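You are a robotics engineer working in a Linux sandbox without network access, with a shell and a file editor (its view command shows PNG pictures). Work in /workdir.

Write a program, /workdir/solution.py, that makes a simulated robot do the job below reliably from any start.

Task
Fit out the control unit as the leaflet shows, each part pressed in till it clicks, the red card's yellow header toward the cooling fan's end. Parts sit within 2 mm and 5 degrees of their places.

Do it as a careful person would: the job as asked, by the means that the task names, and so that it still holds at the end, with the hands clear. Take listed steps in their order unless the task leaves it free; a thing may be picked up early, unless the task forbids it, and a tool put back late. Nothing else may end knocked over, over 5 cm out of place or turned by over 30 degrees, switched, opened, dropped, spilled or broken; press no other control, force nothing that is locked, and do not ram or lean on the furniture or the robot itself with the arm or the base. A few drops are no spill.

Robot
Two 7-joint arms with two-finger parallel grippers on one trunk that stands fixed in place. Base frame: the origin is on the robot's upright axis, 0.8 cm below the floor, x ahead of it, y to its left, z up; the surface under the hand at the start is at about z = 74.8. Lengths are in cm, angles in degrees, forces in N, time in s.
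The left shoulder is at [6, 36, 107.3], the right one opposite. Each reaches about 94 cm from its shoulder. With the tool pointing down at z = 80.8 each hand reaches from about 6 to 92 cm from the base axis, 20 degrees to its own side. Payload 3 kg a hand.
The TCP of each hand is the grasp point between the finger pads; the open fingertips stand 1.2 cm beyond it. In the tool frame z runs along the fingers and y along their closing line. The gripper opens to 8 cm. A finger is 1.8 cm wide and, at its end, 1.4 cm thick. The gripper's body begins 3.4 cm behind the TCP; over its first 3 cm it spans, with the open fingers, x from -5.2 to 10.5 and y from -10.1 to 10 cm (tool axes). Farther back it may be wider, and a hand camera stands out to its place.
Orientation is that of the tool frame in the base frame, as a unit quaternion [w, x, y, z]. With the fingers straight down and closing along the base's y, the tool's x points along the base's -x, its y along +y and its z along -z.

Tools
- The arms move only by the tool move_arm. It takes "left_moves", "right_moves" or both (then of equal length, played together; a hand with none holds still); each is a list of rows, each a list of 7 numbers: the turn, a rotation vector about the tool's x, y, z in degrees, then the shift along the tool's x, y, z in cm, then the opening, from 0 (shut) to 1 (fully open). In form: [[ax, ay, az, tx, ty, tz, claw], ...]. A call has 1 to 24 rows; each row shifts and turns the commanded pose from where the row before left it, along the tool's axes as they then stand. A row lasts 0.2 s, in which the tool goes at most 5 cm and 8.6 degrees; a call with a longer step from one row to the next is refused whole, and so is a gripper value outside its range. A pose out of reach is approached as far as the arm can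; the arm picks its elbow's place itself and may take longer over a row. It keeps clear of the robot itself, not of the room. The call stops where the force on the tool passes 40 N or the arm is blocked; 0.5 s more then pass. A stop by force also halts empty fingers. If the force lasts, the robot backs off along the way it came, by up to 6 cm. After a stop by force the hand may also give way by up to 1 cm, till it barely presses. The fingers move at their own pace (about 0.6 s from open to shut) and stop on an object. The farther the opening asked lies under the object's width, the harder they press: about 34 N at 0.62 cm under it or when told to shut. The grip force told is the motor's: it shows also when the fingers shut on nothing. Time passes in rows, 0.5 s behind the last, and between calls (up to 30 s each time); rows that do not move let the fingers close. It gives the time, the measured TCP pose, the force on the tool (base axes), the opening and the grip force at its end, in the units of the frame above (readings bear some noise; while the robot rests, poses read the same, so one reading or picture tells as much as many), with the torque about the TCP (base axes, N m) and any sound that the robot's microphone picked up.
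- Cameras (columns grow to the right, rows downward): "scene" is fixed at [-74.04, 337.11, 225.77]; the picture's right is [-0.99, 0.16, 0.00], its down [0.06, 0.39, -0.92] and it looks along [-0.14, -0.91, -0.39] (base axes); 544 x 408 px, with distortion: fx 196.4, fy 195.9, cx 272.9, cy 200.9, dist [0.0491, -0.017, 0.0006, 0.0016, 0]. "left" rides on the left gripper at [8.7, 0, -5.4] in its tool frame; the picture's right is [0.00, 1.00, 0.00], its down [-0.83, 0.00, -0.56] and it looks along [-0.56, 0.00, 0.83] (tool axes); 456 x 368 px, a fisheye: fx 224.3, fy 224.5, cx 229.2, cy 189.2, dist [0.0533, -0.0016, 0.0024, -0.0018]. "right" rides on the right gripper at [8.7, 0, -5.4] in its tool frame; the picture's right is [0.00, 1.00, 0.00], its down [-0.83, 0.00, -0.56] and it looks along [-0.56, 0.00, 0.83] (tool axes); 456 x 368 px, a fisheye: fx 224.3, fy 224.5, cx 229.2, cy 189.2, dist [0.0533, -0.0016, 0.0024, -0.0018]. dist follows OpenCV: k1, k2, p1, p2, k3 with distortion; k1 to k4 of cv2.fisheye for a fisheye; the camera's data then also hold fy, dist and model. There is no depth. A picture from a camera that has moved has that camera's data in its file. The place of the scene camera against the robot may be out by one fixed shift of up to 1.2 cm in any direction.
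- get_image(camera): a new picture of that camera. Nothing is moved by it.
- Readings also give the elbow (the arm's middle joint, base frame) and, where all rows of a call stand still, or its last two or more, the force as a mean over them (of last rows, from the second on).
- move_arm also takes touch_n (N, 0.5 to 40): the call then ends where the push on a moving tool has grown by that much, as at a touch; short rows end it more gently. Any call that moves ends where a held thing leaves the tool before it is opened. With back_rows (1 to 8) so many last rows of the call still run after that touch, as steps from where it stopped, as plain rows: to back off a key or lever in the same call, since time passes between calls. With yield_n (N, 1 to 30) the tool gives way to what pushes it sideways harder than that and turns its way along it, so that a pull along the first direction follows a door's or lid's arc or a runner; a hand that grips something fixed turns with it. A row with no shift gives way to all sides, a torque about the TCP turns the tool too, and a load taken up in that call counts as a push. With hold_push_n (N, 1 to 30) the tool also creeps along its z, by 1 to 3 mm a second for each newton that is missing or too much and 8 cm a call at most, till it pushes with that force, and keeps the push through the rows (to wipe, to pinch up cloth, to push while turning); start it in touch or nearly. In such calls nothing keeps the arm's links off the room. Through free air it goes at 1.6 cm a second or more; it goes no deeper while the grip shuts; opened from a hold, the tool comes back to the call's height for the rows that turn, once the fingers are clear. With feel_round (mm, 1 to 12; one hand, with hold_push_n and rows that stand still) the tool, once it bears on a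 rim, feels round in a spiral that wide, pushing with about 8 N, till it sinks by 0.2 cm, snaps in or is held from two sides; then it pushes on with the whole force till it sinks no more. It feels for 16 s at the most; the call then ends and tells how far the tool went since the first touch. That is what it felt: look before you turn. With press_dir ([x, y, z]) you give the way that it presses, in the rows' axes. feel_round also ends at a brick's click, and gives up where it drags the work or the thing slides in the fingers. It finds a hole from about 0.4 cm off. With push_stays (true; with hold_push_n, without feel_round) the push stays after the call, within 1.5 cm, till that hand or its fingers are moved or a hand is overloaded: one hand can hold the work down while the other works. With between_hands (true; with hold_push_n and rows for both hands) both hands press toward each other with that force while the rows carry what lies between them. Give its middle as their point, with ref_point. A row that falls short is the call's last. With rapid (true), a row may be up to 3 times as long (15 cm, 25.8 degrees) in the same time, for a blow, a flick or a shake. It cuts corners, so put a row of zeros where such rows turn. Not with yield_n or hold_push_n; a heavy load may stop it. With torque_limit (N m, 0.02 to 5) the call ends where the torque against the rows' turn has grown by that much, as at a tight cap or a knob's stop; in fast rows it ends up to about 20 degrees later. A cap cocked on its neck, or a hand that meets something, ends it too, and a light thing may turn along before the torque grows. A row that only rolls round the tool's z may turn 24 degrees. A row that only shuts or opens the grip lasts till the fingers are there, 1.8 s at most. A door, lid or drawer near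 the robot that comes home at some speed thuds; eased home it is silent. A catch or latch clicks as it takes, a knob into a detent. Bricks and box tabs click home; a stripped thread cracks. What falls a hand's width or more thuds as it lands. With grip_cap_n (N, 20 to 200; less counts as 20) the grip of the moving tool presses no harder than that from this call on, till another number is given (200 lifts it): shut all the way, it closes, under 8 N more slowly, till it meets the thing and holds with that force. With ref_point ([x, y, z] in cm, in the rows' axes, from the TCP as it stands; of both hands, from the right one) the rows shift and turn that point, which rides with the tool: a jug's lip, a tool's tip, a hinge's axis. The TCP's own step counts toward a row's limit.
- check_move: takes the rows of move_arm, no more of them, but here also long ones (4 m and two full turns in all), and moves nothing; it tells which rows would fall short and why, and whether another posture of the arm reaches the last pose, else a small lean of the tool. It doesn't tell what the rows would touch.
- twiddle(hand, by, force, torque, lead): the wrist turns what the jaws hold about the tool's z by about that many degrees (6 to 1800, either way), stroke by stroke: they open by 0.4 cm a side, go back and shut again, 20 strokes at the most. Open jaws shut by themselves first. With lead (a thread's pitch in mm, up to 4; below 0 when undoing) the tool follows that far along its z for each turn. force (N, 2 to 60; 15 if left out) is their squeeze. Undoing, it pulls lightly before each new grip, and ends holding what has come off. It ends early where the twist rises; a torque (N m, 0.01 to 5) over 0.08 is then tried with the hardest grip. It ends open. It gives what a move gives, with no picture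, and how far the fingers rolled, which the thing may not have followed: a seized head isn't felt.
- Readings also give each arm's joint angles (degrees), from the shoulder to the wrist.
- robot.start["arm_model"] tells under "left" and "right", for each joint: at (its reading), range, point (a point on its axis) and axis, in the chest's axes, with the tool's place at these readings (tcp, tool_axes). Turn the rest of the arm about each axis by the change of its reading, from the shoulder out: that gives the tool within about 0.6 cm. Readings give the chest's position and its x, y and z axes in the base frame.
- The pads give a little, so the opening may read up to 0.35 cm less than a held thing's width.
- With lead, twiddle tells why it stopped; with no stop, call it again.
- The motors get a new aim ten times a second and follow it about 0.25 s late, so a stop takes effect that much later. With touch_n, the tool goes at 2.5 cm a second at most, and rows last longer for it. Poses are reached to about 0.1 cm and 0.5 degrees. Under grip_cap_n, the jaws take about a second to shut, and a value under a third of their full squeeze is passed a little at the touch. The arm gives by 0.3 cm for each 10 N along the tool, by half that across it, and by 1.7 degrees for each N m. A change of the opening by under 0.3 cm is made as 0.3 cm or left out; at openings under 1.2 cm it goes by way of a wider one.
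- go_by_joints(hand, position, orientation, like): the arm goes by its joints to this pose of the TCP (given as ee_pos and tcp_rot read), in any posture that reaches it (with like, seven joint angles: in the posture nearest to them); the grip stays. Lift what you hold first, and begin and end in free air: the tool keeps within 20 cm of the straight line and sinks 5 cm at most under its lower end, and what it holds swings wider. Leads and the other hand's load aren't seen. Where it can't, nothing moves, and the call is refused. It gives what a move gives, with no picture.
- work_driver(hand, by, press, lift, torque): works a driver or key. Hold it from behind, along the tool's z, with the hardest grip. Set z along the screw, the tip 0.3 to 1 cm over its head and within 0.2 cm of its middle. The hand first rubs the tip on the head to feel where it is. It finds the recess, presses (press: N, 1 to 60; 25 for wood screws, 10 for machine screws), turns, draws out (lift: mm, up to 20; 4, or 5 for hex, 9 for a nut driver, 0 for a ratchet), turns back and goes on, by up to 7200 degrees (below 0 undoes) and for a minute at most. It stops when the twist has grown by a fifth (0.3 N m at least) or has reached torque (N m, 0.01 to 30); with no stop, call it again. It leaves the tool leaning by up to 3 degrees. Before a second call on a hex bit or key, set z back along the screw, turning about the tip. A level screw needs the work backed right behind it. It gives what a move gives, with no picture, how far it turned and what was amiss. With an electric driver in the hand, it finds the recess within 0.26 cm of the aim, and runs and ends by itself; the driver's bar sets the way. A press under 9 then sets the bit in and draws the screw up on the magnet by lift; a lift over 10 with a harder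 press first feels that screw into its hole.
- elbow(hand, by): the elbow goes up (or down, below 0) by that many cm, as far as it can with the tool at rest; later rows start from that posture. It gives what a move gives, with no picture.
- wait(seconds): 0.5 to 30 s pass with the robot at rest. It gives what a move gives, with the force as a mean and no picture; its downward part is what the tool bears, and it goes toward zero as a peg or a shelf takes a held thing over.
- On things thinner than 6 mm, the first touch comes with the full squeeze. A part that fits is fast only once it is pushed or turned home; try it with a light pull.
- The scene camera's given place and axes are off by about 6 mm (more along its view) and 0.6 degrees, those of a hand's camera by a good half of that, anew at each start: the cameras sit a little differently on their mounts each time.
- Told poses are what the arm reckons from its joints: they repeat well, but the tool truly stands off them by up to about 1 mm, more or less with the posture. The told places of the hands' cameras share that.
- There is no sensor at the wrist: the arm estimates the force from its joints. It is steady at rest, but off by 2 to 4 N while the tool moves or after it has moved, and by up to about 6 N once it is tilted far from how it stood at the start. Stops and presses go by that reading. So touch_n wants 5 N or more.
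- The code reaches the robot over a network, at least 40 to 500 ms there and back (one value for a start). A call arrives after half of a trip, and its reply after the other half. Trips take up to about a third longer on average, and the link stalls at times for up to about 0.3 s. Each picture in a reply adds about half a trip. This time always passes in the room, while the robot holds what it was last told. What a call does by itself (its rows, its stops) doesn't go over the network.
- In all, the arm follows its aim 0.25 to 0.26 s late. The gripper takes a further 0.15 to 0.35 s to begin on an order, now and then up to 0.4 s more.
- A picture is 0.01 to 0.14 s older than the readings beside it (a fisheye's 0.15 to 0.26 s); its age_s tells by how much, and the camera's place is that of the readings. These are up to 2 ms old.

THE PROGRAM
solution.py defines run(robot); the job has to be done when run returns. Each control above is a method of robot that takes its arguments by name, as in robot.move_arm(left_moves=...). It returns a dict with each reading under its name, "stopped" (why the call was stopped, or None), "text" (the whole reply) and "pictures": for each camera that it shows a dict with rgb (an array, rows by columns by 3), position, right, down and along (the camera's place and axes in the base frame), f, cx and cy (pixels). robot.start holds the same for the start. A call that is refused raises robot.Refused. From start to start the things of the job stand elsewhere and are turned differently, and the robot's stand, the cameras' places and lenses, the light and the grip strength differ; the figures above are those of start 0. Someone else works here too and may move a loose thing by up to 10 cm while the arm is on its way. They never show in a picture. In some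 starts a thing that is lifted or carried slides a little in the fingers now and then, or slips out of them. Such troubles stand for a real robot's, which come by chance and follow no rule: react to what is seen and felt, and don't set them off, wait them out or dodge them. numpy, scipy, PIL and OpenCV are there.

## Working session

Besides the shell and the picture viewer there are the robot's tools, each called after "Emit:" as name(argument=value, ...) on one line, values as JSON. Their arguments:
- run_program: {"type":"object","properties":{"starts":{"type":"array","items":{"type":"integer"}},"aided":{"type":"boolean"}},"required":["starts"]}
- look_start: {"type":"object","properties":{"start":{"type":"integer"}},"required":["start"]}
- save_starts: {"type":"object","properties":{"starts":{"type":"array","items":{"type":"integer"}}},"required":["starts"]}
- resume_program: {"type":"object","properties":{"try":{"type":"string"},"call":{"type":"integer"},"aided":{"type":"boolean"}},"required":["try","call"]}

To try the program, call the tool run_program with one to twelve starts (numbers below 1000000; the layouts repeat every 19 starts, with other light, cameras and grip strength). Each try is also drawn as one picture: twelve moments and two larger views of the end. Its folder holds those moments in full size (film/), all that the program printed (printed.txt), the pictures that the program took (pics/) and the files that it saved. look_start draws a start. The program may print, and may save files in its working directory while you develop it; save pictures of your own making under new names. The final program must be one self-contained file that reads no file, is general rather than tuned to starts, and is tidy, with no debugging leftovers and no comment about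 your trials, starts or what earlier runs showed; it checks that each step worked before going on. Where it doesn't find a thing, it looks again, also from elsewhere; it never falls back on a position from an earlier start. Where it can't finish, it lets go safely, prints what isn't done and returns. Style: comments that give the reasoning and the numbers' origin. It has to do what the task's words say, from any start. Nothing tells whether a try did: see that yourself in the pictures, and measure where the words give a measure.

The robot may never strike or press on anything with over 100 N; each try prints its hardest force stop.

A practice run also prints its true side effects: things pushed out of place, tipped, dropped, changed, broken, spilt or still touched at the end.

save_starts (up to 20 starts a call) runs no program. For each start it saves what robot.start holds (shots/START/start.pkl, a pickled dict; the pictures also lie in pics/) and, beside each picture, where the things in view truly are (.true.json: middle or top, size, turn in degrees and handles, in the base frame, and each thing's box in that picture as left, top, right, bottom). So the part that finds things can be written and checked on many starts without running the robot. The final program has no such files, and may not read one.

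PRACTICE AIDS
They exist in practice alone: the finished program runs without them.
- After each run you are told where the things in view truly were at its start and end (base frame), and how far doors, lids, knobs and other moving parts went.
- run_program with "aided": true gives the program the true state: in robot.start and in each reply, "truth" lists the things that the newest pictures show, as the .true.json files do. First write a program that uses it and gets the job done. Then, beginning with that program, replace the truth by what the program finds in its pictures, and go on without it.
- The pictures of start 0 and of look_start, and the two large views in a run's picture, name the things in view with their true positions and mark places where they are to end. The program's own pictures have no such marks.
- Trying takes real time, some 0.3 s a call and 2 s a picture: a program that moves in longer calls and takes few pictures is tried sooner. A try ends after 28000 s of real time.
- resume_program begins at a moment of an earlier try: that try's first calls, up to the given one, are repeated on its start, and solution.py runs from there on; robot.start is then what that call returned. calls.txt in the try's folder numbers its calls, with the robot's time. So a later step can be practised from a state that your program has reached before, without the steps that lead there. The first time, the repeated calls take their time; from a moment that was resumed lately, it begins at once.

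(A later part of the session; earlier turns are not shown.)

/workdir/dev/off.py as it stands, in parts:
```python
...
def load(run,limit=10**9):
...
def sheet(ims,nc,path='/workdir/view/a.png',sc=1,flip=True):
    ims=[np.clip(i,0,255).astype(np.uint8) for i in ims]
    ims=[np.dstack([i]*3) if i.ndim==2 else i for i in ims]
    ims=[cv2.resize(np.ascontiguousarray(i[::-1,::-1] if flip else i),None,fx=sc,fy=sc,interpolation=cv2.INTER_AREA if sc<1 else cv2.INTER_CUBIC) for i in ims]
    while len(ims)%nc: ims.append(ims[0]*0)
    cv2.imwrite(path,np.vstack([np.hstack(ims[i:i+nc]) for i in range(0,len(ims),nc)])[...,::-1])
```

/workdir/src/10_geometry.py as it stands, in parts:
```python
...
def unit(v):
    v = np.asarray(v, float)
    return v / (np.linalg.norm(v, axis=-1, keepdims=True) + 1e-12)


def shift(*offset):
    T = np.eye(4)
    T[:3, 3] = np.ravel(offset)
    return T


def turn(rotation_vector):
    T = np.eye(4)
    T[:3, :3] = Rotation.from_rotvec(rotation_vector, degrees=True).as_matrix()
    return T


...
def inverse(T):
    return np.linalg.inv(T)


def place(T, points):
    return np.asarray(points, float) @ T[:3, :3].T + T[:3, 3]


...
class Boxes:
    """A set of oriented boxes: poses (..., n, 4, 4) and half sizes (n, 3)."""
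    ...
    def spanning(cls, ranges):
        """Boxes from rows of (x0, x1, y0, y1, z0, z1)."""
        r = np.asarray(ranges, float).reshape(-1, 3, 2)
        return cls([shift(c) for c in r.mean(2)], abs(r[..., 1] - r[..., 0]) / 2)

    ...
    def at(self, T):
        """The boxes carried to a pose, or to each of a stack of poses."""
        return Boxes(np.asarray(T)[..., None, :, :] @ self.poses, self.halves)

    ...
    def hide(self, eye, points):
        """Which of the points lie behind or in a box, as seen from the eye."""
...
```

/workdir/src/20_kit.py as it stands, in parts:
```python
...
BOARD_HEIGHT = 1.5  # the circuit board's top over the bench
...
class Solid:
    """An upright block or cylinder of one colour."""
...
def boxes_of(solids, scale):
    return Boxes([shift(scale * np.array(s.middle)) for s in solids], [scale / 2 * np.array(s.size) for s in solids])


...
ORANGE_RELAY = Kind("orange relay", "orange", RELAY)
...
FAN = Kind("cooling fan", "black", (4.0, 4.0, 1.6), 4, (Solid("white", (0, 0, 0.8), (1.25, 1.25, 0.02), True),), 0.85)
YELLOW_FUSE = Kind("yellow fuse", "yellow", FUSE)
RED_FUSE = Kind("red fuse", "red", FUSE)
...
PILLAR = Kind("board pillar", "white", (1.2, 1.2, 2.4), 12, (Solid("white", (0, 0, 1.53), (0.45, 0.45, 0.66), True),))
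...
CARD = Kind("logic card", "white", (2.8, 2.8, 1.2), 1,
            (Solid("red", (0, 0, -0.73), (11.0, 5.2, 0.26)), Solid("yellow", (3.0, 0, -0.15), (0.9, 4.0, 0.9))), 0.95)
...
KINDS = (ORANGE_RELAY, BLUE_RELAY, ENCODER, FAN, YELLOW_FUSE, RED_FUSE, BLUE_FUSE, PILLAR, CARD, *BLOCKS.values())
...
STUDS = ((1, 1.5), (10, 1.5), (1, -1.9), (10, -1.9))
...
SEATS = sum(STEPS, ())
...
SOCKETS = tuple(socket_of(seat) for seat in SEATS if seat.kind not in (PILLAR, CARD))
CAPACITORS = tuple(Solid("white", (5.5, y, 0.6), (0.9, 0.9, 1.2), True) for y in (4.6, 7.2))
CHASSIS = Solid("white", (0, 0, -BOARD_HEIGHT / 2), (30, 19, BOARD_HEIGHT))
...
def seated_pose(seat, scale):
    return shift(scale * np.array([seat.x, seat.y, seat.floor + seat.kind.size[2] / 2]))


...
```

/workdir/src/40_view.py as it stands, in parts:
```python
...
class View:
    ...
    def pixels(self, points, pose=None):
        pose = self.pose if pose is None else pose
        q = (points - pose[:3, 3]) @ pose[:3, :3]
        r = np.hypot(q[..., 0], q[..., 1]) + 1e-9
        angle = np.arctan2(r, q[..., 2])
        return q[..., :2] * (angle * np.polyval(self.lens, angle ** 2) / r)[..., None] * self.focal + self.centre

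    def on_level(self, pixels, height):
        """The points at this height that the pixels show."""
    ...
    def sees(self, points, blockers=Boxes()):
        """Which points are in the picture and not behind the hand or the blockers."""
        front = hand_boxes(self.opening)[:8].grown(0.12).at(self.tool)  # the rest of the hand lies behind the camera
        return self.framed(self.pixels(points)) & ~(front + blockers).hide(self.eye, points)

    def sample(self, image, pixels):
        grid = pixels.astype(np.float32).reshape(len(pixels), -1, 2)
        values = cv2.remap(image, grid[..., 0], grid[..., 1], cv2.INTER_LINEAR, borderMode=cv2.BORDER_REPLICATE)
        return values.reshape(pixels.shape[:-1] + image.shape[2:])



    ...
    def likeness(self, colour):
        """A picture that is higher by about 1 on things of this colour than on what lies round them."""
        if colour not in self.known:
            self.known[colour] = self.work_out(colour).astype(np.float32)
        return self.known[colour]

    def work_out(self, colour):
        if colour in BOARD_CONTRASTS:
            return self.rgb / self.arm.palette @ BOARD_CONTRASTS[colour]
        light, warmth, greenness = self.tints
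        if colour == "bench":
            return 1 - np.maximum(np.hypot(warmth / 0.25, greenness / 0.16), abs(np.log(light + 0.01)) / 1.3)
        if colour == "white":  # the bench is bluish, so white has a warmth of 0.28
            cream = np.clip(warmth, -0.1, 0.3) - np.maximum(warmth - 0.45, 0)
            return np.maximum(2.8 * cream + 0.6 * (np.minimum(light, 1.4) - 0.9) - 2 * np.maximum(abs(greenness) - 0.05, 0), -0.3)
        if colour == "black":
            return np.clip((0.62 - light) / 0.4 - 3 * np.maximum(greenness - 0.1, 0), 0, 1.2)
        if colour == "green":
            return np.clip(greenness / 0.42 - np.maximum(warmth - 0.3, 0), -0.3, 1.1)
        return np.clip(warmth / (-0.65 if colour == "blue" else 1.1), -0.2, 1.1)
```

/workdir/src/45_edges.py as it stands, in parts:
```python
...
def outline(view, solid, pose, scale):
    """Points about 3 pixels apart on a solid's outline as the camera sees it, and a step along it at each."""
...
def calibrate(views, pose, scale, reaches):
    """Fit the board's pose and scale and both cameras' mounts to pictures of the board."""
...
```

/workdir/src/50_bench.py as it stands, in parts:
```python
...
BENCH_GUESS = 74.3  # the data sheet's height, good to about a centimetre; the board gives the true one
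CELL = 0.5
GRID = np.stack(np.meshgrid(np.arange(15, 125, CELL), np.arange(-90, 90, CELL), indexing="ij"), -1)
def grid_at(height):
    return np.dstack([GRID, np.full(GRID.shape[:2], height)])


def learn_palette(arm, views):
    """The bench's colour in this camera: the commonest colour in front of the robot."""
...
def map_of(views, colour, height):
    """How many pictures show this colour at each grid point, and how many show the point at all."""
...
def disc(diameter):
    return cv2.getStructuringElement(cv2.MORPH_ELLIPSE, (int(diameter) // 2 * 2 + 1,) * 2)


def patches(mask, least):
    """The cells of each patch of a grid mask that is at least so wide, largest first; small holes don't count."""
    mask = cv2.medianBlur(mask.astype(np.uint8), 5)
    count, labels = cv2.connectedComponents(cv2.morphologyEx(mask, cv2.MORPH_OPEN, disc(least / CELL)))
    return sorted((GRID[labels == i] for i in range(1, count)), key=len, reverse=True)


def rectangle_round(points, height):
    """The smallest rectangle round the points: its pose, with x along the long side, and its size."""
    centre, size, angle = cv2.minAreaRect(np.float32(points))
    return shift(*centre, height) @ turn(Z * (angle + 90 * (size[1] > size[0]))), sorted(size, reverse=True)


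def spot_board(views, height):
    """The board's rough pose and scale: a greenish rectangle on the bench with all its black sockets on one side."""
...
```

```bash
cd /workdir; cat > src/55_things.py <<'E'
# ------------------------------------------------------------ the loose parts

@dataclass(eq=False)
class Thing:
    """Something loose on the bench; of no kind if it is not one of the parts."""
    kind: Kind
    pose: np.ndarray
    boxes: Boxes       # in its own frame
    misfit: float = 0  # of its outlines, in pixels


@dataclass(eq=False)
class Blob:
    """A patch of one colour in a picture, with its outline cast on the surface under it."""
    view: View
    colour: str
    shadow: np.ndarray
    pixel: float   # cm to a pixel there
    yellow: bool
    middle: np.ndarray


BEARINGS = np.array([(np.cos(a), np.sin(a)) for a in np.arange(24) * np.pi / 12])
FAMILY = {"orange": "warm", "red": "warm", "yellow": "warm"}


def find_blobs(view, height, accept):
    """The patches of the parts' colours whose outlines, cast on this level, are acceptable."""
    blobs = []
    for colour in ("warm", "blue", "green", "black", "white"):
        mask = (view.likeness(colour) > 0.5).astype(np.uint8)
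        if colour == "white":  # the blurred rim of a warm thing passes for white
            mask &= 1 - cv2.dilate((view.likeness("warm") > 0.5).astype(np.uint8), disc(5))
        contours = cv2.findContours(cv2.morphologyEx(mask, cv2.MORPH_OPEN, disc(3)), cv2.RETR_EXTERNAL, cv2.CHAIN_APPROX_NONE)[0]
        for contour in contours:
            shadow = view.on_level(contour[:, 0].astype(float), height)
            area = cv2.contourArea(np.float32(shadow[:, :2]))
            if len(contour) < 14 or not 0.8 < area < 150 or not accept(shadow):
                continue
            inside = cv2.drawContours(np.zeros_like(mask), [contour], 0, 1, -1) & mask
            _, warmth, greenness = (np.median(tint[inside > 0]) for tint in view.tints)
            centre = shadow.mean(0)
            rays = centre - view.eye
            blobs.append(Blob(view, colour, shadow[:, :2], np.linalg.norm(rays) / view.focal[0], greenness > -0.1 * warmth,
                              (centre + 0.8 * rays / rays[2])[:2]))  # the parts' middles are some 0.8 cm up
    # The card's can and chips and the fan's hub are not things of their own.
    hosts = [(b, cv2.convexHull(np.float32(b.shadow))) for b in blobs if b.colour in ("warm", "black")]
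    return [b for b in blobs if not any(
        host is not b and cv2.pointPolygonTest(hull, b.shadow.mean(0).tolist(), False) > 0 for host, hull in hosts)]


def resting_poses(kind):
    """How a part can lie, with how unusual that is: on its broadest face it is steadiest."""
    faces = {0: turn(Y * 90), 1: turn(X * 90), 2: np.eye(4)}
    usual = 2 if kind is CARD else int(np.argmin(kind.size))
    axes = (2,) if kind is CARD else (0, 2) if kind in (PILLAR, FAN) else (0, 1, 2)
    return [(faces[axis], 0.0 if axis == usual else 0.35) for axis in axes]


def match_outlines(kind, blobs, height, scale):
    """The pose in which a part of this kind casts the blobs' outlines best, and the misfit in pixels.

    Outlines are compared by their extents in 24 directions, for each face down and each 4 degrees of turn.
    """
    vertices = np.vstack([s.vertices(scale) for s in kind.solids if FAMILY.get(s.colour, s.colour) == blobs[0].colour])
    poses, oddness = zip(*[(turn(Z * yaw) @ face, odd) for face, odd in resting_poses(kind)
                           for yaw in range(0, 360 if kind is PILLAR else 180, 4)])
    poses = np.array(poses)
    turned = vertices @ poses[:, :3, :3].transpose(0, 2, 1)
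    lift = -turned[..., 2].min(1, keepdims=True)
    extents = turned[..., :2] @ BEARINGS.T
    centre = np.tile(np.mean([b.middle for b in blobs], 0), (len(poses), 1))
    weights = 1 / np.array([b.pixel + 0.03 for b in blobs])[:, None, None]
    for _ in range(3):
        misses = []
        for blob in blobs:
            eye = blob.view.eye
            spread = (eye[2] - height) / (eye[2] - height - lift - turned[..., 2])
            cast = (spread[..., None] * (extents + ((centre - eye[:2]) @ BEARINGS.T)[:, None])).max(1)
            misses.append(((blob.shadow - eye[:2]) @ BEARINGS.T).max(0) + 0.5 * blob.pixel - cast)
        centre += 0.9 * 2 * (np.array(misses) * weights ** 2).sum(0) @ BEARINGS / len(BEARINGS) / (weights ** 2).sum()
    # A picture that shows only a piece of the thing must not spoil the others' verdict.
    misfit = np.minimum(np.sqrt(((misses * weights) ** 2).mean(2)), 4).mean(0) + oddness
    best = misfit.argmin()
    return shift(*centre[best], height + lift[best, 0]) @ poses[best], misfit[best]


def make_things(blobs, height, scale):
    """Group the blobs of several pictures by place and colour, and tell what each group is."""
    groups = []
    for blob in sorted(blobs, key=lambda b: b.pixel):
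        home = [g for g in groups if g[0].colour == blob.colour and np.linalg.norm(g[0].middle - blob.middle) < 1.8]
        if not home:
            groups.append([blob])
        elif len(home[0]) < 4 and all(b.view is not blob.view for b in home[0]):
            home[0].append(blob)
    things = []
    for group in groups:
        colour, yellow = group[0].colour, np.mean([b.yellow for b in group]) > 0.5
        kinds = [k for k in KINDS if (k in (ORANGE_RELAY, CARD, YELLOW_FUSE if yellow else RED_FUSE) if colour == "warm"
                                      else k.colour == colour and k is not CARD)]
        matches = [Thing(kind, pose, boxes_of(kind.solids, scale), misfit) for kind in kinds
                   for pose, misfit in [match_outlines(kind, group, height, scale)]]
        thing = min(matches, key=lambda t: t.misfit)
        if thing.misfit > (3.5 if thing.kind is CARD else 2.2):  # the card may lie aslant on its rest
            pose, size = rectangle_round(group[0].shadow, height + 0.65 * scale)
            thing = Thing(None, pose, Boxes([np.eye(4)], [(size[0] / 2, size[1] / 2, 0.65 * scale)]), thing.misfit)
        things.append(thing)
    return things
E
cat > src/60_scene.py <<'E'
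# ------------------------------------------------------ what stands where

class Scene:
    """What is known of the bench and all that is on it."""

    def __init__(self):
        self.board, self.scale = shift(0, 0, BENCH_GUESS + BOARD_HEIGHT), 1.0
        self.top = None          # the bench's outline
        self.clutter = Boxes()   # the leaflet and the other big things
        self.things = []
        self.fitted = []

    @property
    def height(self):
        return self.board[2, 3] - BOARD_HEIGHT * self.scale

    def inset(self, points):
        """How far the points lie inside the bench's outline."""
        return np.array([cv2.pointPolygonTest(self.top, (float(p[0]), float(p[1])), True) for p in points])

    def chassis(self):
        return boxes_of([CHASSIS], self.scale).at(self.board)

    def fitted_boxes(self):
        return sum((boxes_of(s.kind.solids, self.scale).at(self.board @ seated_pose(s, self.scale)) for s in self.fitted), Boxes())

    def unit_boxes(self):
        """The control unit as it stands now."""
        studs = [Solid("brass", (x, y, 0.35), (0.5, 0.5, 0.7)) for x, y in STUDS]
        return self.chassis() + boxes_of([*SOCKETS, *CAPACITORS, *studs], self.scale).at(self.board) + self.fitted_boxes()

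    def loose_boxes(self, but=None):
        return sum((t.boxes.at(t.pose) for t in self.things if t is not but), Boxes())

    def obstacles(self, but=None):
        return self.unit_boxes() + self.clutter + self.loose_boxes(but)

    def map_bench(self, views):
        """Find the bench's outline and the big things that stand on it."""
        bench, looks = map_of(views, "bench", self.height)
        self.top = cv2.convexHull(np.float32(patches(bench > 0, 5)[0]))
        on_top = cv2.fillConvexPoly(np.zeros(bench.shape, np.uint8), np.int32((self.top - GRID[0, 0]) / CELL)[..., ::-1].copy(), 1)
        off_board = (abs(place(inverse(self.board), grid_at(0))[..., :2]) > np.array(CHASSIS.size[:2]) * self.scale / 2 + 1).any(-1)
        self.clutter = Boxes()
        for i, cells in enumerate(patches((on_top > 0) & off_board & (looks > 0) & (bench == 0), 7.5)):
            pose, size = rectangle_round(cells, self.height)
            if i == 0 and size[0] > 30:
                self.clutter += leaflet_box(cells, self.height)
            else:  # a carton or a spool; they are less than 10 cm high
                self.clutter += Boxes([pose], [(size[0] / 2, size[1] / 2, 10)])

    def note(self, views):
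        """Bring the list of loose things up to date with these pictures; gives the things that they show."""
        blockers = self.unit_boxes() + self.clutter
        blobs = []
        for view in views:
            def accept(shadow):
                rim = shadow + 0.012 * np.linalg.norm(shadow - view.eye, axis=1)[:, None] * unit(shadow - shadow.mean(0))
                return (np.linalg.norm(shadow.mean(0)[:2] - view.eye[:2]) < 1.25 * (view.eye[2] - self.height)
                        and self.inset([shadow.mean(0)])[0] > 0.5 and view.sees(rim).all()
                        and not blockers.hide(view.eye, shadow).any())

            blobs += find_blobs(view, self.height, accept)
        seen = make_things(blobs, self.height, self.scale)

        def outdated(old):
            centre = old.pose[None, :3, 3]
            bare = [v.sample(v.likeness("bench"), v.pixels(centre))[0] > 0.65 for v in views if v.sees(centre, blockers)[0]]
            return (bare and all(bare)) or any(np.linalg.norm(t.pose[:2, 3] - centre[0, :2]) < 1.5 for t in seen)

        self.things = [t for t in self.things if not outdated(t)] + seen
        return seen
E
cat >> src/50_bench.py <<'E'


def leaflet_box(cells, height):
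    """The leaflet's stand, from the patch that it hides: it rises from the patch's front edge and leans back."""
    def front_length(pose):
        depth = cells @ pose[:2, 0]
        return (depth < np.percentile(depth, 0.5) + 1.5).sum()

    facing = max((turn(Z * angle) for angle in range(-45, 46)), key=front_length)
    depth, across = (cells @ facing[:2, :2]).T
    front = np.percentile(depth, 0.5) - CELL
    across = across[depth < front + 5]
    # It is 30 cm long and leans by 34 degrees; 30 degrees keep on the safe side.
    return Boxes.spanning([(0, 15, across.min() - 1, across.max() + 1, -10, 32)]).at(facing @ shift(front, 0, height) @ turn(Y * 30))
E
cat > dev/t.py <<'E'
exec(open('/workdir/dev/off.py').read())
ims=[]
import collections
for s in range(12):
    link,arms,views,truth=load(f'009_start{s}')
    for a in arms.values(): learn_palette(a,views)
    sc=Scene()
    pose,k=spot_board(views,BENCH_GUESS+1.5)
    near=[v for v in views if np.linalg.norm(v.eye[:2]-pose[:2,3])<42]
    sc.board,sc.scale,ag=calibrate(near,pose,k,(6,5,4,3,2,2))
    t0=time.time(); sc.map_bench(views); t1=time.time(); sc.note(views)
    need=collections.Counter(x.kind.name for x in SEATS); got=collections.Counter(t.kind.name for t in sc.things if t.kind)
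    print(s,round(t1-t0,1),round(time.time()-t1,1),'missing',dict(need-got),'extra',dict(got-need),'unknown',[(t.pose[:2,3].round(),(2*t.boxes.halves[0,:2]).round(1),round(t.misfit,1)) for t in sc.things if not t.kind])
    print('   ',sorted([(round(float(t.misfit),1),t.kind.name) for t in sc.things if t.kind])[-5:], sc.clutter.poses[0,:3,3], sc.clutter.halves[0],len(sc.clutter.halves))
E
python3 dev/t.py
```

```text
0 0.2 0.3 missing {'4-way terminal block': 1} extra {'board pillar': 1, '2-way terminal block': 1} unknown [(array([ 56., -17.]), array([7.7, 6. ]), np.float64(4.0)), (array([44., 30.]), array([2.7, 0.6]), np.float64(4.0)), (array([46., 21.]), array([2.4, 0.6]), np.float64(4.0)), (array([42., 30.]), array([3.4, 1.7]), np.float64(4.0))]
    [(0.9, 'red fuse'), (1.3, 'encoder module'), (1.4, 'board pillar'), (1.4, 'logic card'), (1.5, 'cooling fan')] [96.09 11.98 80.65] [ 7.5  20.78 21.  ] 3
1 0.2 0.3 missing {} extra {'board pillar': 1, '5-way terminal block': 1} unknown [(array([ 58., -39.]), array([5.8, 3.6]), np.float64(3.7)), (array([50., -1.]), array([2.7, 1.4]), np.float64(4.0)), (array([ 57., -32.]), array([5.7, 1.1]), np.float64(4.0))]
    [(1.3, 'encoder module'), (1.6, 'cooling fan'), (1.9, 'logic card'), (2.0, '5-way terminal block'), (2.0, 'board pillar')] [102.68  -1.88  78.62] [ 7.5  22.64 21.  ] 1
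2 0.2 0.4 missing {'board pillar': 1, '3-way terminal block': 1, '5-way terminal block': 1} extra {'4-way terminal block': 1, '2-way terminal block': 1} unknown [(array([ 62., -16.]), array([7.6, 5.6]), np.float64(4.0)), (array([87., 76.]), array([11.4,  2.6]), np.float64(4.0))]
    [(0.9, '2-way terminal block'), (0.9, '4-way terminal block'), (1.5, 'encoder module'), (1.8, 'cooling fan'), (1.8, 'logic card')] [84.54 23.39 79.03] [ 7.5  22.32 21.  ] 3
3 0.2 0.4 missing {'5-way terminal block': 1} extra {'2-way terminal block': 1} unknown [(array([ 58., -17.]), array([8.3, 6.6]), np.float64(4.0)), (array([51., 43.]), array([3.5, 1.3]), np.float64(4.0)), (array([65., 41.]), array([1.8, 0.9]), np.float64(4.0)), (array([58., 32.]), array([1.8, 0.7]), np.float64(4.0))]
    [(1.2, 'blue relay'), (1.2, 'orange relay'), (1.3, 'red fuse'), (1.4, 'cooling fan'), (1.7, 'encoder module')] [98.88 19.7  78.84] [ 7.5  20.84 21.  ] 3
4 0.2 0.4 missing {'cooling fan': 1} extra {} unknown [(array([ 51., -10.]), array([4., 4.]), np.float64(3.0)), (array([ 67., -16.]), array([6.7, 4. ]), np.float64(3.2)), (array([66., 30.]), array([3.2, 1.6]), np.float64(4.0))]
    [(0.8, 'blue relay'), (0.8, 'yellow fuse'), (0.9, 'red fuse'), (1.0, 'encoder module'), (2.4, 'logic card')] [96.64 35.58 80.54] [ 7.5  22.39 21.  ] 1
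5 0.2 0.4 missing {'5-way terminal block': 1} extra {'2-way terminal block': 1} unknown [(array([ 42., -18.]), array([7.7, 6. ]), np.float64(4.0)), (array([58., 42.]), array([2.9, 0.7]), np.float64(4.0))]
    [(1.0, 'orange relay'), (1.3, '2-way terminal block'), (1.4, 'encoder module'), (1.5, 'red fuse'), (1.8, 'cooling fan')] [93.03 -1.33 79.76] [ 7.5  21.64 21.  ] 3
6 0.2 0.4 missing {'3-way terminal block': 1, '5-way terminal block': 1} extra {'4-way terminal block': 1, 'board pillar': 1, '2-way terminal block': 1} unknown [(array([ 48., -26.]), array([8.2, 6.4]), np.float64(4.0)), (array([ 64., -33.]), array([1.4, 0.9]), np.float64(4.0)), (array([65., 25.]), array([3.4, 0.7]), np.float64(4.0)), (array([66., 24.]), array([2.4, 1.6]), np.float64(4.0))]
    [(1.2, 'orange relay'), (1.3, 'blue relay'), (1.3, 'cooling fan'), (1.3, 'encoder module'), (1.4, 'board pillar')] [92.56  1.04 79.3 ] [ 7.5  22.24 21.  ] 3
7 0.2 0.4 missing {'4-way terminal block': 1} extra {'3-way terminal block': 1} unknown [(array([ 43., -26.]), array([8.3, 6.4]), np.float64(4.0)), (array([52., 41.]), array([2.4, 0.7]), np.float64(4.0)), (array([50., 41.]), array([3.3, 0.8]), np.float64(4.0)), (array([103.,  48.]), array([5.1, 2.9]), np.float64(2.9))]
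    [(1.0, 'blue fuse'), (1.1, 'red fuse'), (1.5, 'cooling fan'), (1.5, 'encoder module'), (2.6, 'logic card')] [94.2   3.78 78.63] [ 7.5  21.67 21.  ] 3
8 0.2 0.4 missing {'4-way terminal block': 1} extra {'3-way terminal block': 1} unknown [(array([ 53., -12.]), array([8.4, 6.4]), np.float64(4.0)), (array([82., 81.]), array([13.8,  2.2]), np.float64(4.0))]
    [(0.9, 'yellow fuse'), (1.0, 'red fuse'), (1.1, 'encoder module'), (1.1, 'logic card'), (2.2, 'cooling fan')] [86.76 21.01 80.15] [ 7.5  21.55 21.  ] 3
9 0.2 0.4 missing {} extra {'board pillar': 1} unknown [(array([ 48., -34.]), array([8.2, 6.1]), np.float64(4.0)), (array([ 64., -32.]), array([2.7, 0.6]), np.float64(4.0)), (array([ 62., -28.]), array([3.1, 1.3]), np.float64(4.0))]
    [(0.9, 'encoder module'), (1.0, 'blue relay'), (1.2, 'logic card'), (1.4, 'board pillar'), (1.6, 'cooling fan')] [88.6  -5.99 80.82] [ 7.5  23.64 21.  ] 4
10 0.2 0.3 missing {'orange relay': 1, '5-way terminal block': 1} extra {'2-way terminal block': 1, 'red fuse': 1} unknown [(array([ 64., -14.]), array([8.5, 6.6]), np.float64(4.0)), (array([75., 32.]), array([1.5, 1. ]), np.float64(4.0))]
    [(1.2, 'encoder module'), (1.4, 'blue relay'), (1.4, 'red fuse'), (1.6, 'logic card'), (1.8, 'cooling fan')] [104.52  20.32  79.17] [ 7.5  21.12 21.  ] 1
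11 0.2 0.4 missing {'5-way terminal block': 1} extra {'board pillar': 1, '2-way terminal block': 1, 'logic card': 1} unknown [(array([ 52., -27.]), array([7.5, 5.8]), np.float64(4.0)), (array([ 68., -28.]), array([3.7, 0.9]), np.float64(4.0)), (array([ 71., -32.]), array([3.8, 1.8]), np.float64(4.0)), (array([60., 47.]), array([3.3, 1.1]), np.float64(4.0))]
    [(1.2, 'encoder module'), (1.3, 'board pillar'), (1.3, 'red fuse'), (1.9, 'cooling fan'), (2.7, 'logic card')] [91.86 10.18 79.16] [ 7.5 22.  21. ] 3
```

```bash
cd /workdir; cat >> dev/off.py <<'E'
def masks(v):
    out=v.rgb*0+110
    for c,col in(('white',(255,255,255)),('black',(0,0,0)),('warm',(255,120,0)),('blue',(0,0,255)),('green',(0,200,0))): out[v.likeness(c)>.5]=col
    return out
def crop(v,im,p,r=24,sc=4):
    u=v.pixels(np.array(p,float)); return cv2.resize(cv2.getRectSubPix(np.clip(im,0,255).astype(np.uint8),(2*r,2*r),(round(float(u[0]))-.5,round(float(u[1]))-.5)),None,fx=sc,fy=sc,interpolation=cv2.INTER_NEAREST)
E
cat > dev/t.py <<'E'
exec(open('/workdir/dev/off.py').read())
ims=[]
for s,i in ((0,0),(3,0),(4,1),(6,1),(11,5),(10,7)):
    link,arms,views,truth=load(f'009_start{s}')
    for a in arms.values(): learn_palette(a,views)
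    ims+=[views[i].rgb,masks(views[i])]
sheet(ims,4)
E
python3 dev/t.py
```

```text
(no output)
```

View /workdir/view/a.png

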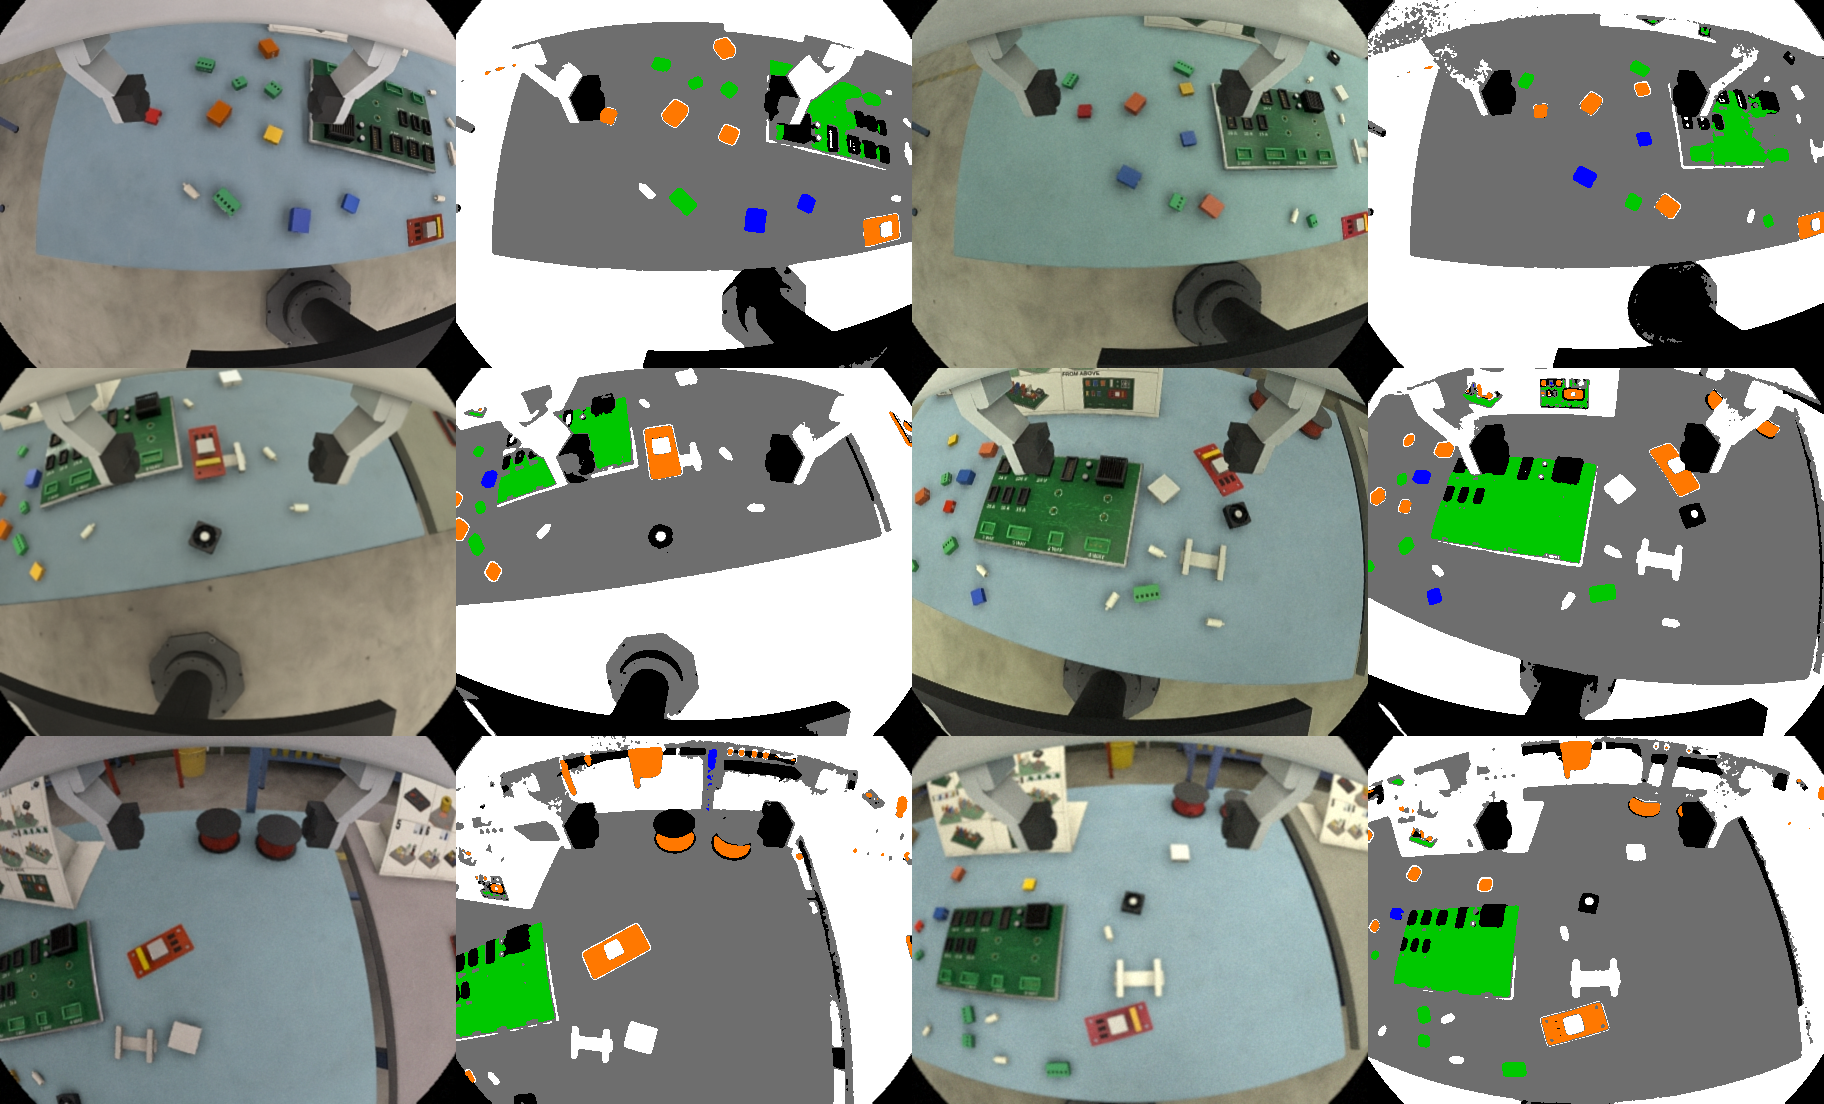

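```bash
cd /workdir; python3 - <<'E'
p='/workdir/src/40_view.py'
s=open(p).read()
s=s.replace('''            return np.clip((0.62 - light) / 0.4 - 3 * np.maximum(greenness - 0.1, 0), 0, 1.2)
''','''            return np.clip((0.72 - light) / 0.4 - 5 * np.maximum(np.hypot(warmth - 0.13, 2 * greenness) - 0.25, 0), 0, 1.1)
''')
open(p,'w').write(s)
p='/workdir/src/55_things.py'
s=open(p).read()
s=s.replace('''        contours = cv2.findContours(cv2.morphologyEx(mask, cv2.MORPH_OPEN, disc(3)), cv2.RETR_EXTERNAL, cv2.CHAIN_APPROX_NONE)[0]
        for contour in contours:
''','''        if colour == "green":  # the wire entries nearly cut a terminal block in two
            mask = cv2.morphologyEx(mask, cv2.MORPH_CLOSE, disc(3))
        mask = cv2.morphologyEx(mask, cv2.MORPH_OPEN, disc(3))
        for contour in cv2.findContours(mask, cv2.RETR_EXTERNAL, cv2.CHAIN_APPROX_NONE)[0]:
''')
s=s.replace("not 0.8 < area < 150",'not (5 if colour == "black" else 0.8) < area < 150')
open(p,'w').write(s)
E
cat > dev/t.py <<'E'
exec(open('/workdir/dev/off.py').read())
ims=[]
import collections
for s in range(12):
    link,arms,views,truth=load(f'009_start{s}')
    for a in arms.values(): learn_palette(a,views)
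    sc=Scene()
    pose,k=spot_board(views,BENCH_GUESS+1.5)
    near=[v for v in views if np.linalg.norm(v.eye[:2]-pose[:2,3])<42]
    sc.board,sc.scale,ag=calibrate(near,pose,k,(6,5,4,3,2,2))
    t0=time.time(); sc.map_bench(views); t1=time.time(); sc.note(views)
    need=collections.Counter(x.kind.name for x in SEATS); got=collections.Counter(t.kind.name for t in sc.things if t.kind)
    print(s,'missing',dict(need-got),'extra',dict(got-need),'unknown',[(t.pose[:2,3].round(),(2*t.boxes.halves[0,:2]).round(1),round(float(t.misfit),1)) for t in sc.things if not t.kind])
    print('   ',sorted([(round(float(t.misfit),1),t.kind.name) for t in sc.things if t.kind])[-5:])
    for t in sc.things:
        if t.kind and t.kind.name in (got-need) and (t.kind is not PILLAR or t.misfit>1.1) or not t.kind and t.boxes.halves[0,1]<1.6:
            v=min([v for v in views if v.sees(t.pose[None,:3,3])[0]],key=lambda v:np.linalg.norm(v.eye-t.pose[:3,3]))
            ims+=[crop(v,v.rgb,t.pose[:3,3]),crop(v,masks(v),t.pose[:3,3])]; print('     ',len(ims)//2,t.kind and t.kind.name,t.misfit,t.pose[:3,3],t.pose[2,:3])
sheet(ims,8)
E
python3 dev/t.py
```

```text
0 missing {'4-way terminal block': 1} extra {'board pillar': 1, '2-way terminal block': 1} unknown [(array([ 56., -17.]), array([7.7, 6. ]), 4.0)]
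    [(0.9, 'red fuse'), (1.1, 'cooling fan'), (1.3, 'encoder module'), (1.4, 'board pillar'), (1.4, 'logic card')]
      1 2-way terminal block 0.9344363470820437 [68.59 39.39 75.68] [0. 1. 0.]
      2 2-way terminal block 0.7164459546007812 [67.27 32.91 75.68] [0. 1. 0.]
      3 board pillar 1.3809287268064243 [ 45.77 -20.95  76.16] [0. 0. 1.]
1 missing {} extra {'board pillar': 1} unknown [(array([ 58., -39.]), array([5.8, 3.6]), 3.7), (array([56.,  0.]), array([9.2, 3.4]), 3.1)]
    [(1.1, 'orange relay'), (1.2, 'orange relay'), (1.3, 'encoder module'), (1.9, 'logic card'), (2.0, 'board pillar')]
      4 board pillar 1.9645700342950234 [ 54.98 -34.49  73.5 ] [-1.  0.  0.]
2 missing {'board pillar': 1, '3-way terminal block': 1, '5-way terminal block': 1} extra {'4-way terminal block': 1, '2-way terminal block': 1} unknown [(array([ 62., -16.]), array([7.6, 5.6]), 4.0), (array([87., 76.]), array([11.4,  2.6]), 4.0)]
    [(0.9, '2-way terminal block'), (0.9, '4-way terminal block'), (1.0, 'cooling fan'), (1.5, 'encoder module'), (1.8, 'logic card')]
      5 4-way terminal block 0.8560761801925353 [40.98 39.48 73.98] [0. 1. 0.]
      6 2-way terminal block 0.8667792188554343 [64.88 25.25 73.98] [0. 1. 0.]
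      7 4-way terminal block 0.8261533358128331 [35.39  1.17 73.98] [0. 1. 0.]
      8 2-way terminal block 0.8651052119431477 [50.72 58.32 73.98] [0. 1. 0.]
      9 None 4.0 [87.21 75.61 73.89] [0. 0. 1.]
3 missing {'5-way terminal block': 1} extra {'2-way terminal block': 1} unknown [(array([ 58., -17.]), array([8.3, 6.6]), 4.0)]
    [(1.1, 'logic card'), (1.2, 'blue relay'), (1.2, 'orange relay'), (1.3, 'red fuse'), (1.7, 'encoder module')]
      10 2-way terminal block 0.9442868969982191 [41.56  6.12 73.81] [0. 1. 0.]
      11 2-way terminal block 0.8294536185448261 [46.1  34.87 73.81] [0. 1. 0.]
4 missing {} extra {} unknown [(array([ 67., -16.]), array([6.7, 4. ]), 3.2)]
    [(0.8, 'yellow fuse'), (0.9, 'red fuse'), (1.0, 'encoder module'), (1.7, 'cooling fan'), (2.4, 'logic card')]
5 missing {'5-way terminal block': 1} extra {'2-way terminal block': 1} unknown [(array([ 42., -18.]), array([7.7, 6. ]), 4.0)]
    [(1.0, 'orange relay'), (1.2, 'cooling fan'), (1.3, '2-way terminal block'), (1.4, 'encoder module'), (1.5, 'red fuse')]
      12 2-way terminal block 0.7285947050773421 [63.18 28.18 74.72] [0. 1. 0.]
      13 2-way terminal block 1.2521378560740941 [80.98 26.   74.72] [0. 1. 0.]
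6 missing {'3-way terminal block': 1, '5-way terminal block': 1} extra {'4-way terminal block': 1, 'board pillar': 1, '2-way terminal block': 1} unknown [(array([ 48., -26.]), array([8.2, 6.4]), 4.0)]
    [(1.2, 'logic card'), (1.2, 'orange relay'), (1.3, 'blue relay'), (1.3, 'encoder module'), (1.4, 'board pillar')]
      14 4-way terminal block 0.7412887251222374 [ 42.2  -15.52  74.3 ] [0. 1. 0.]
      15 2-way terminal block 0.648929554746959 [45.53 37.83 74.3 ] [0. 1. 0.]
      16 4-way terminal block 0.7572404712845582 [50.17 25.23 74.3 ] [0. 1. 0.]
      17 2-way terminal block 0.7995279213804816 [66.57 31.76 74.3 ] [0. 1. 0.]
      18 board pillar 1.3509391517785871 [ 66.33 -30.21  74.14] [-1.  0.  0.]
7 missing {'4-way terminal block': 1} extra {'3-way terminal block': 1} unknown [(array([ 43., -26.]), array([8.3, 6.4]), 4.0), (array([103.,  48.]), array([5.1, 2.9]), 2.9)]
    [(1.0, 'blue fuse'), (1.1, 'cooling fan'), (1.1, 'red fuse'), (1.5, 'encoder module'), (2.6, 'logic card')]
      19 3-way terminal block 0.6115710785046361 [62.83 38.32 73.61] [0. 1. 0.]
      20 3-way terminal block 0.7381142609448038 [32.54 -9.29 73.61] [0. 1. 0.]
      21 None 2.94756606165855 [102.68  48.13  73.51] [0. 0. 1.]
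8 missing {'4-way terminal block': 1} extra {'3-way terminal block': 1} unknown [(array([ 53., -12.]), array([8.4, 6.4]), 4.0), (array([82., 81.]), array([13.8,  2.2]), 4.0)]
    [(0.9, 'yellow fuse'), (1.0, 'red fuse'), (1.1, 'encoder module'), (1.1, 'logic card'), (1.2, 'cooling fan')]
      22 3-way terminal block 0.7196645921791088 [39.01 15.49 75.11] [0. 1. 0.]
      23 3-way terminal block 0.6568827076433312 [44.01 55.1  75.11] [0. 1. 0.]
      24 None 4.0 [81.61 81.15 75.01] [0. 0. 1.]
9 missing {} extra {'board pillar': 1} unknown [(array([ 48., -34.]), array([8.2, 6.1]), 4.0)]
    [(0.9, 'encoder module'), (1.0, 'blue relay'), (1.0, 'cooling fan'), (1.2, 'logic card'), (1.4, 'board pillar')]
      25 board pillar 1.3889896894719234 [ 63.78 -30.35  75.61] [-1.  0.  0.]
10 missing {'orange relay': 1, '5-way terminal block': 1} extra {'2-way terminal block': 1, 'red fuse': 1} unknown [(array([ 64., -14.]), array([8.5, 6.6]), 4.0), (array([105., -40.]), array([8.2, 6.2]), 3.9)]
    [(1.2, 'encoder module'), (1.4, 'blue relay'), (1.4, 'cooling fan'), (1.4, 'red fuse'), (1.6, 'logic card')]
      26 2-way terminal block 0.9974646202648229 [65.59 37.28 74.11] [0. 1. 0.]
      27 2-way terminal block 0.6085173073046926 [50.1  17.74 74.11] [0. 1. 0.]
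      28 red fuse 0.8304073318706583 [72.97 40.85 73.97] [-1.  0.  0.]
      29 red fuse 1.3728644224128235 [87.53 31.56 73.97] [-1.  0.  0.]
11 missing {'5-way terminal block': 1} extra {'board pillar': 1, '2-way terminal block': 1, 'logic card': 1} unknown [(array([ 52., -27.]), array([7.5, 5.8]), 4.0), (array([ 92., -53.]), array([8.6, 5.3]), 4.0)]
    [(1.2, 'encoder module'), (1.3, 'board pillar'), (1.3, 'cooling fan'), (1.3, 'red fuse'), (2.7, 'logic card')]
      30 2-way terminal block 0.9044411463614767 [43.33 29.   74.19] [0. 1. 0.]
      31 logic card 1.080586279897373 [ 68.74 -29.98  74.31] [0. 0. 1.]
      32 2-way terminal block 0.6879259708351466 [68.94 30.48 74.19] [0. 1. 0.]
      33 board pillar 1.3130420382578452 [ 69.7  -29.42  74.03] [-1.  0.  0.]
      34 logic card 2.705680351243087 [63.24 28.93 74.31] [0. 0. 1.]
```

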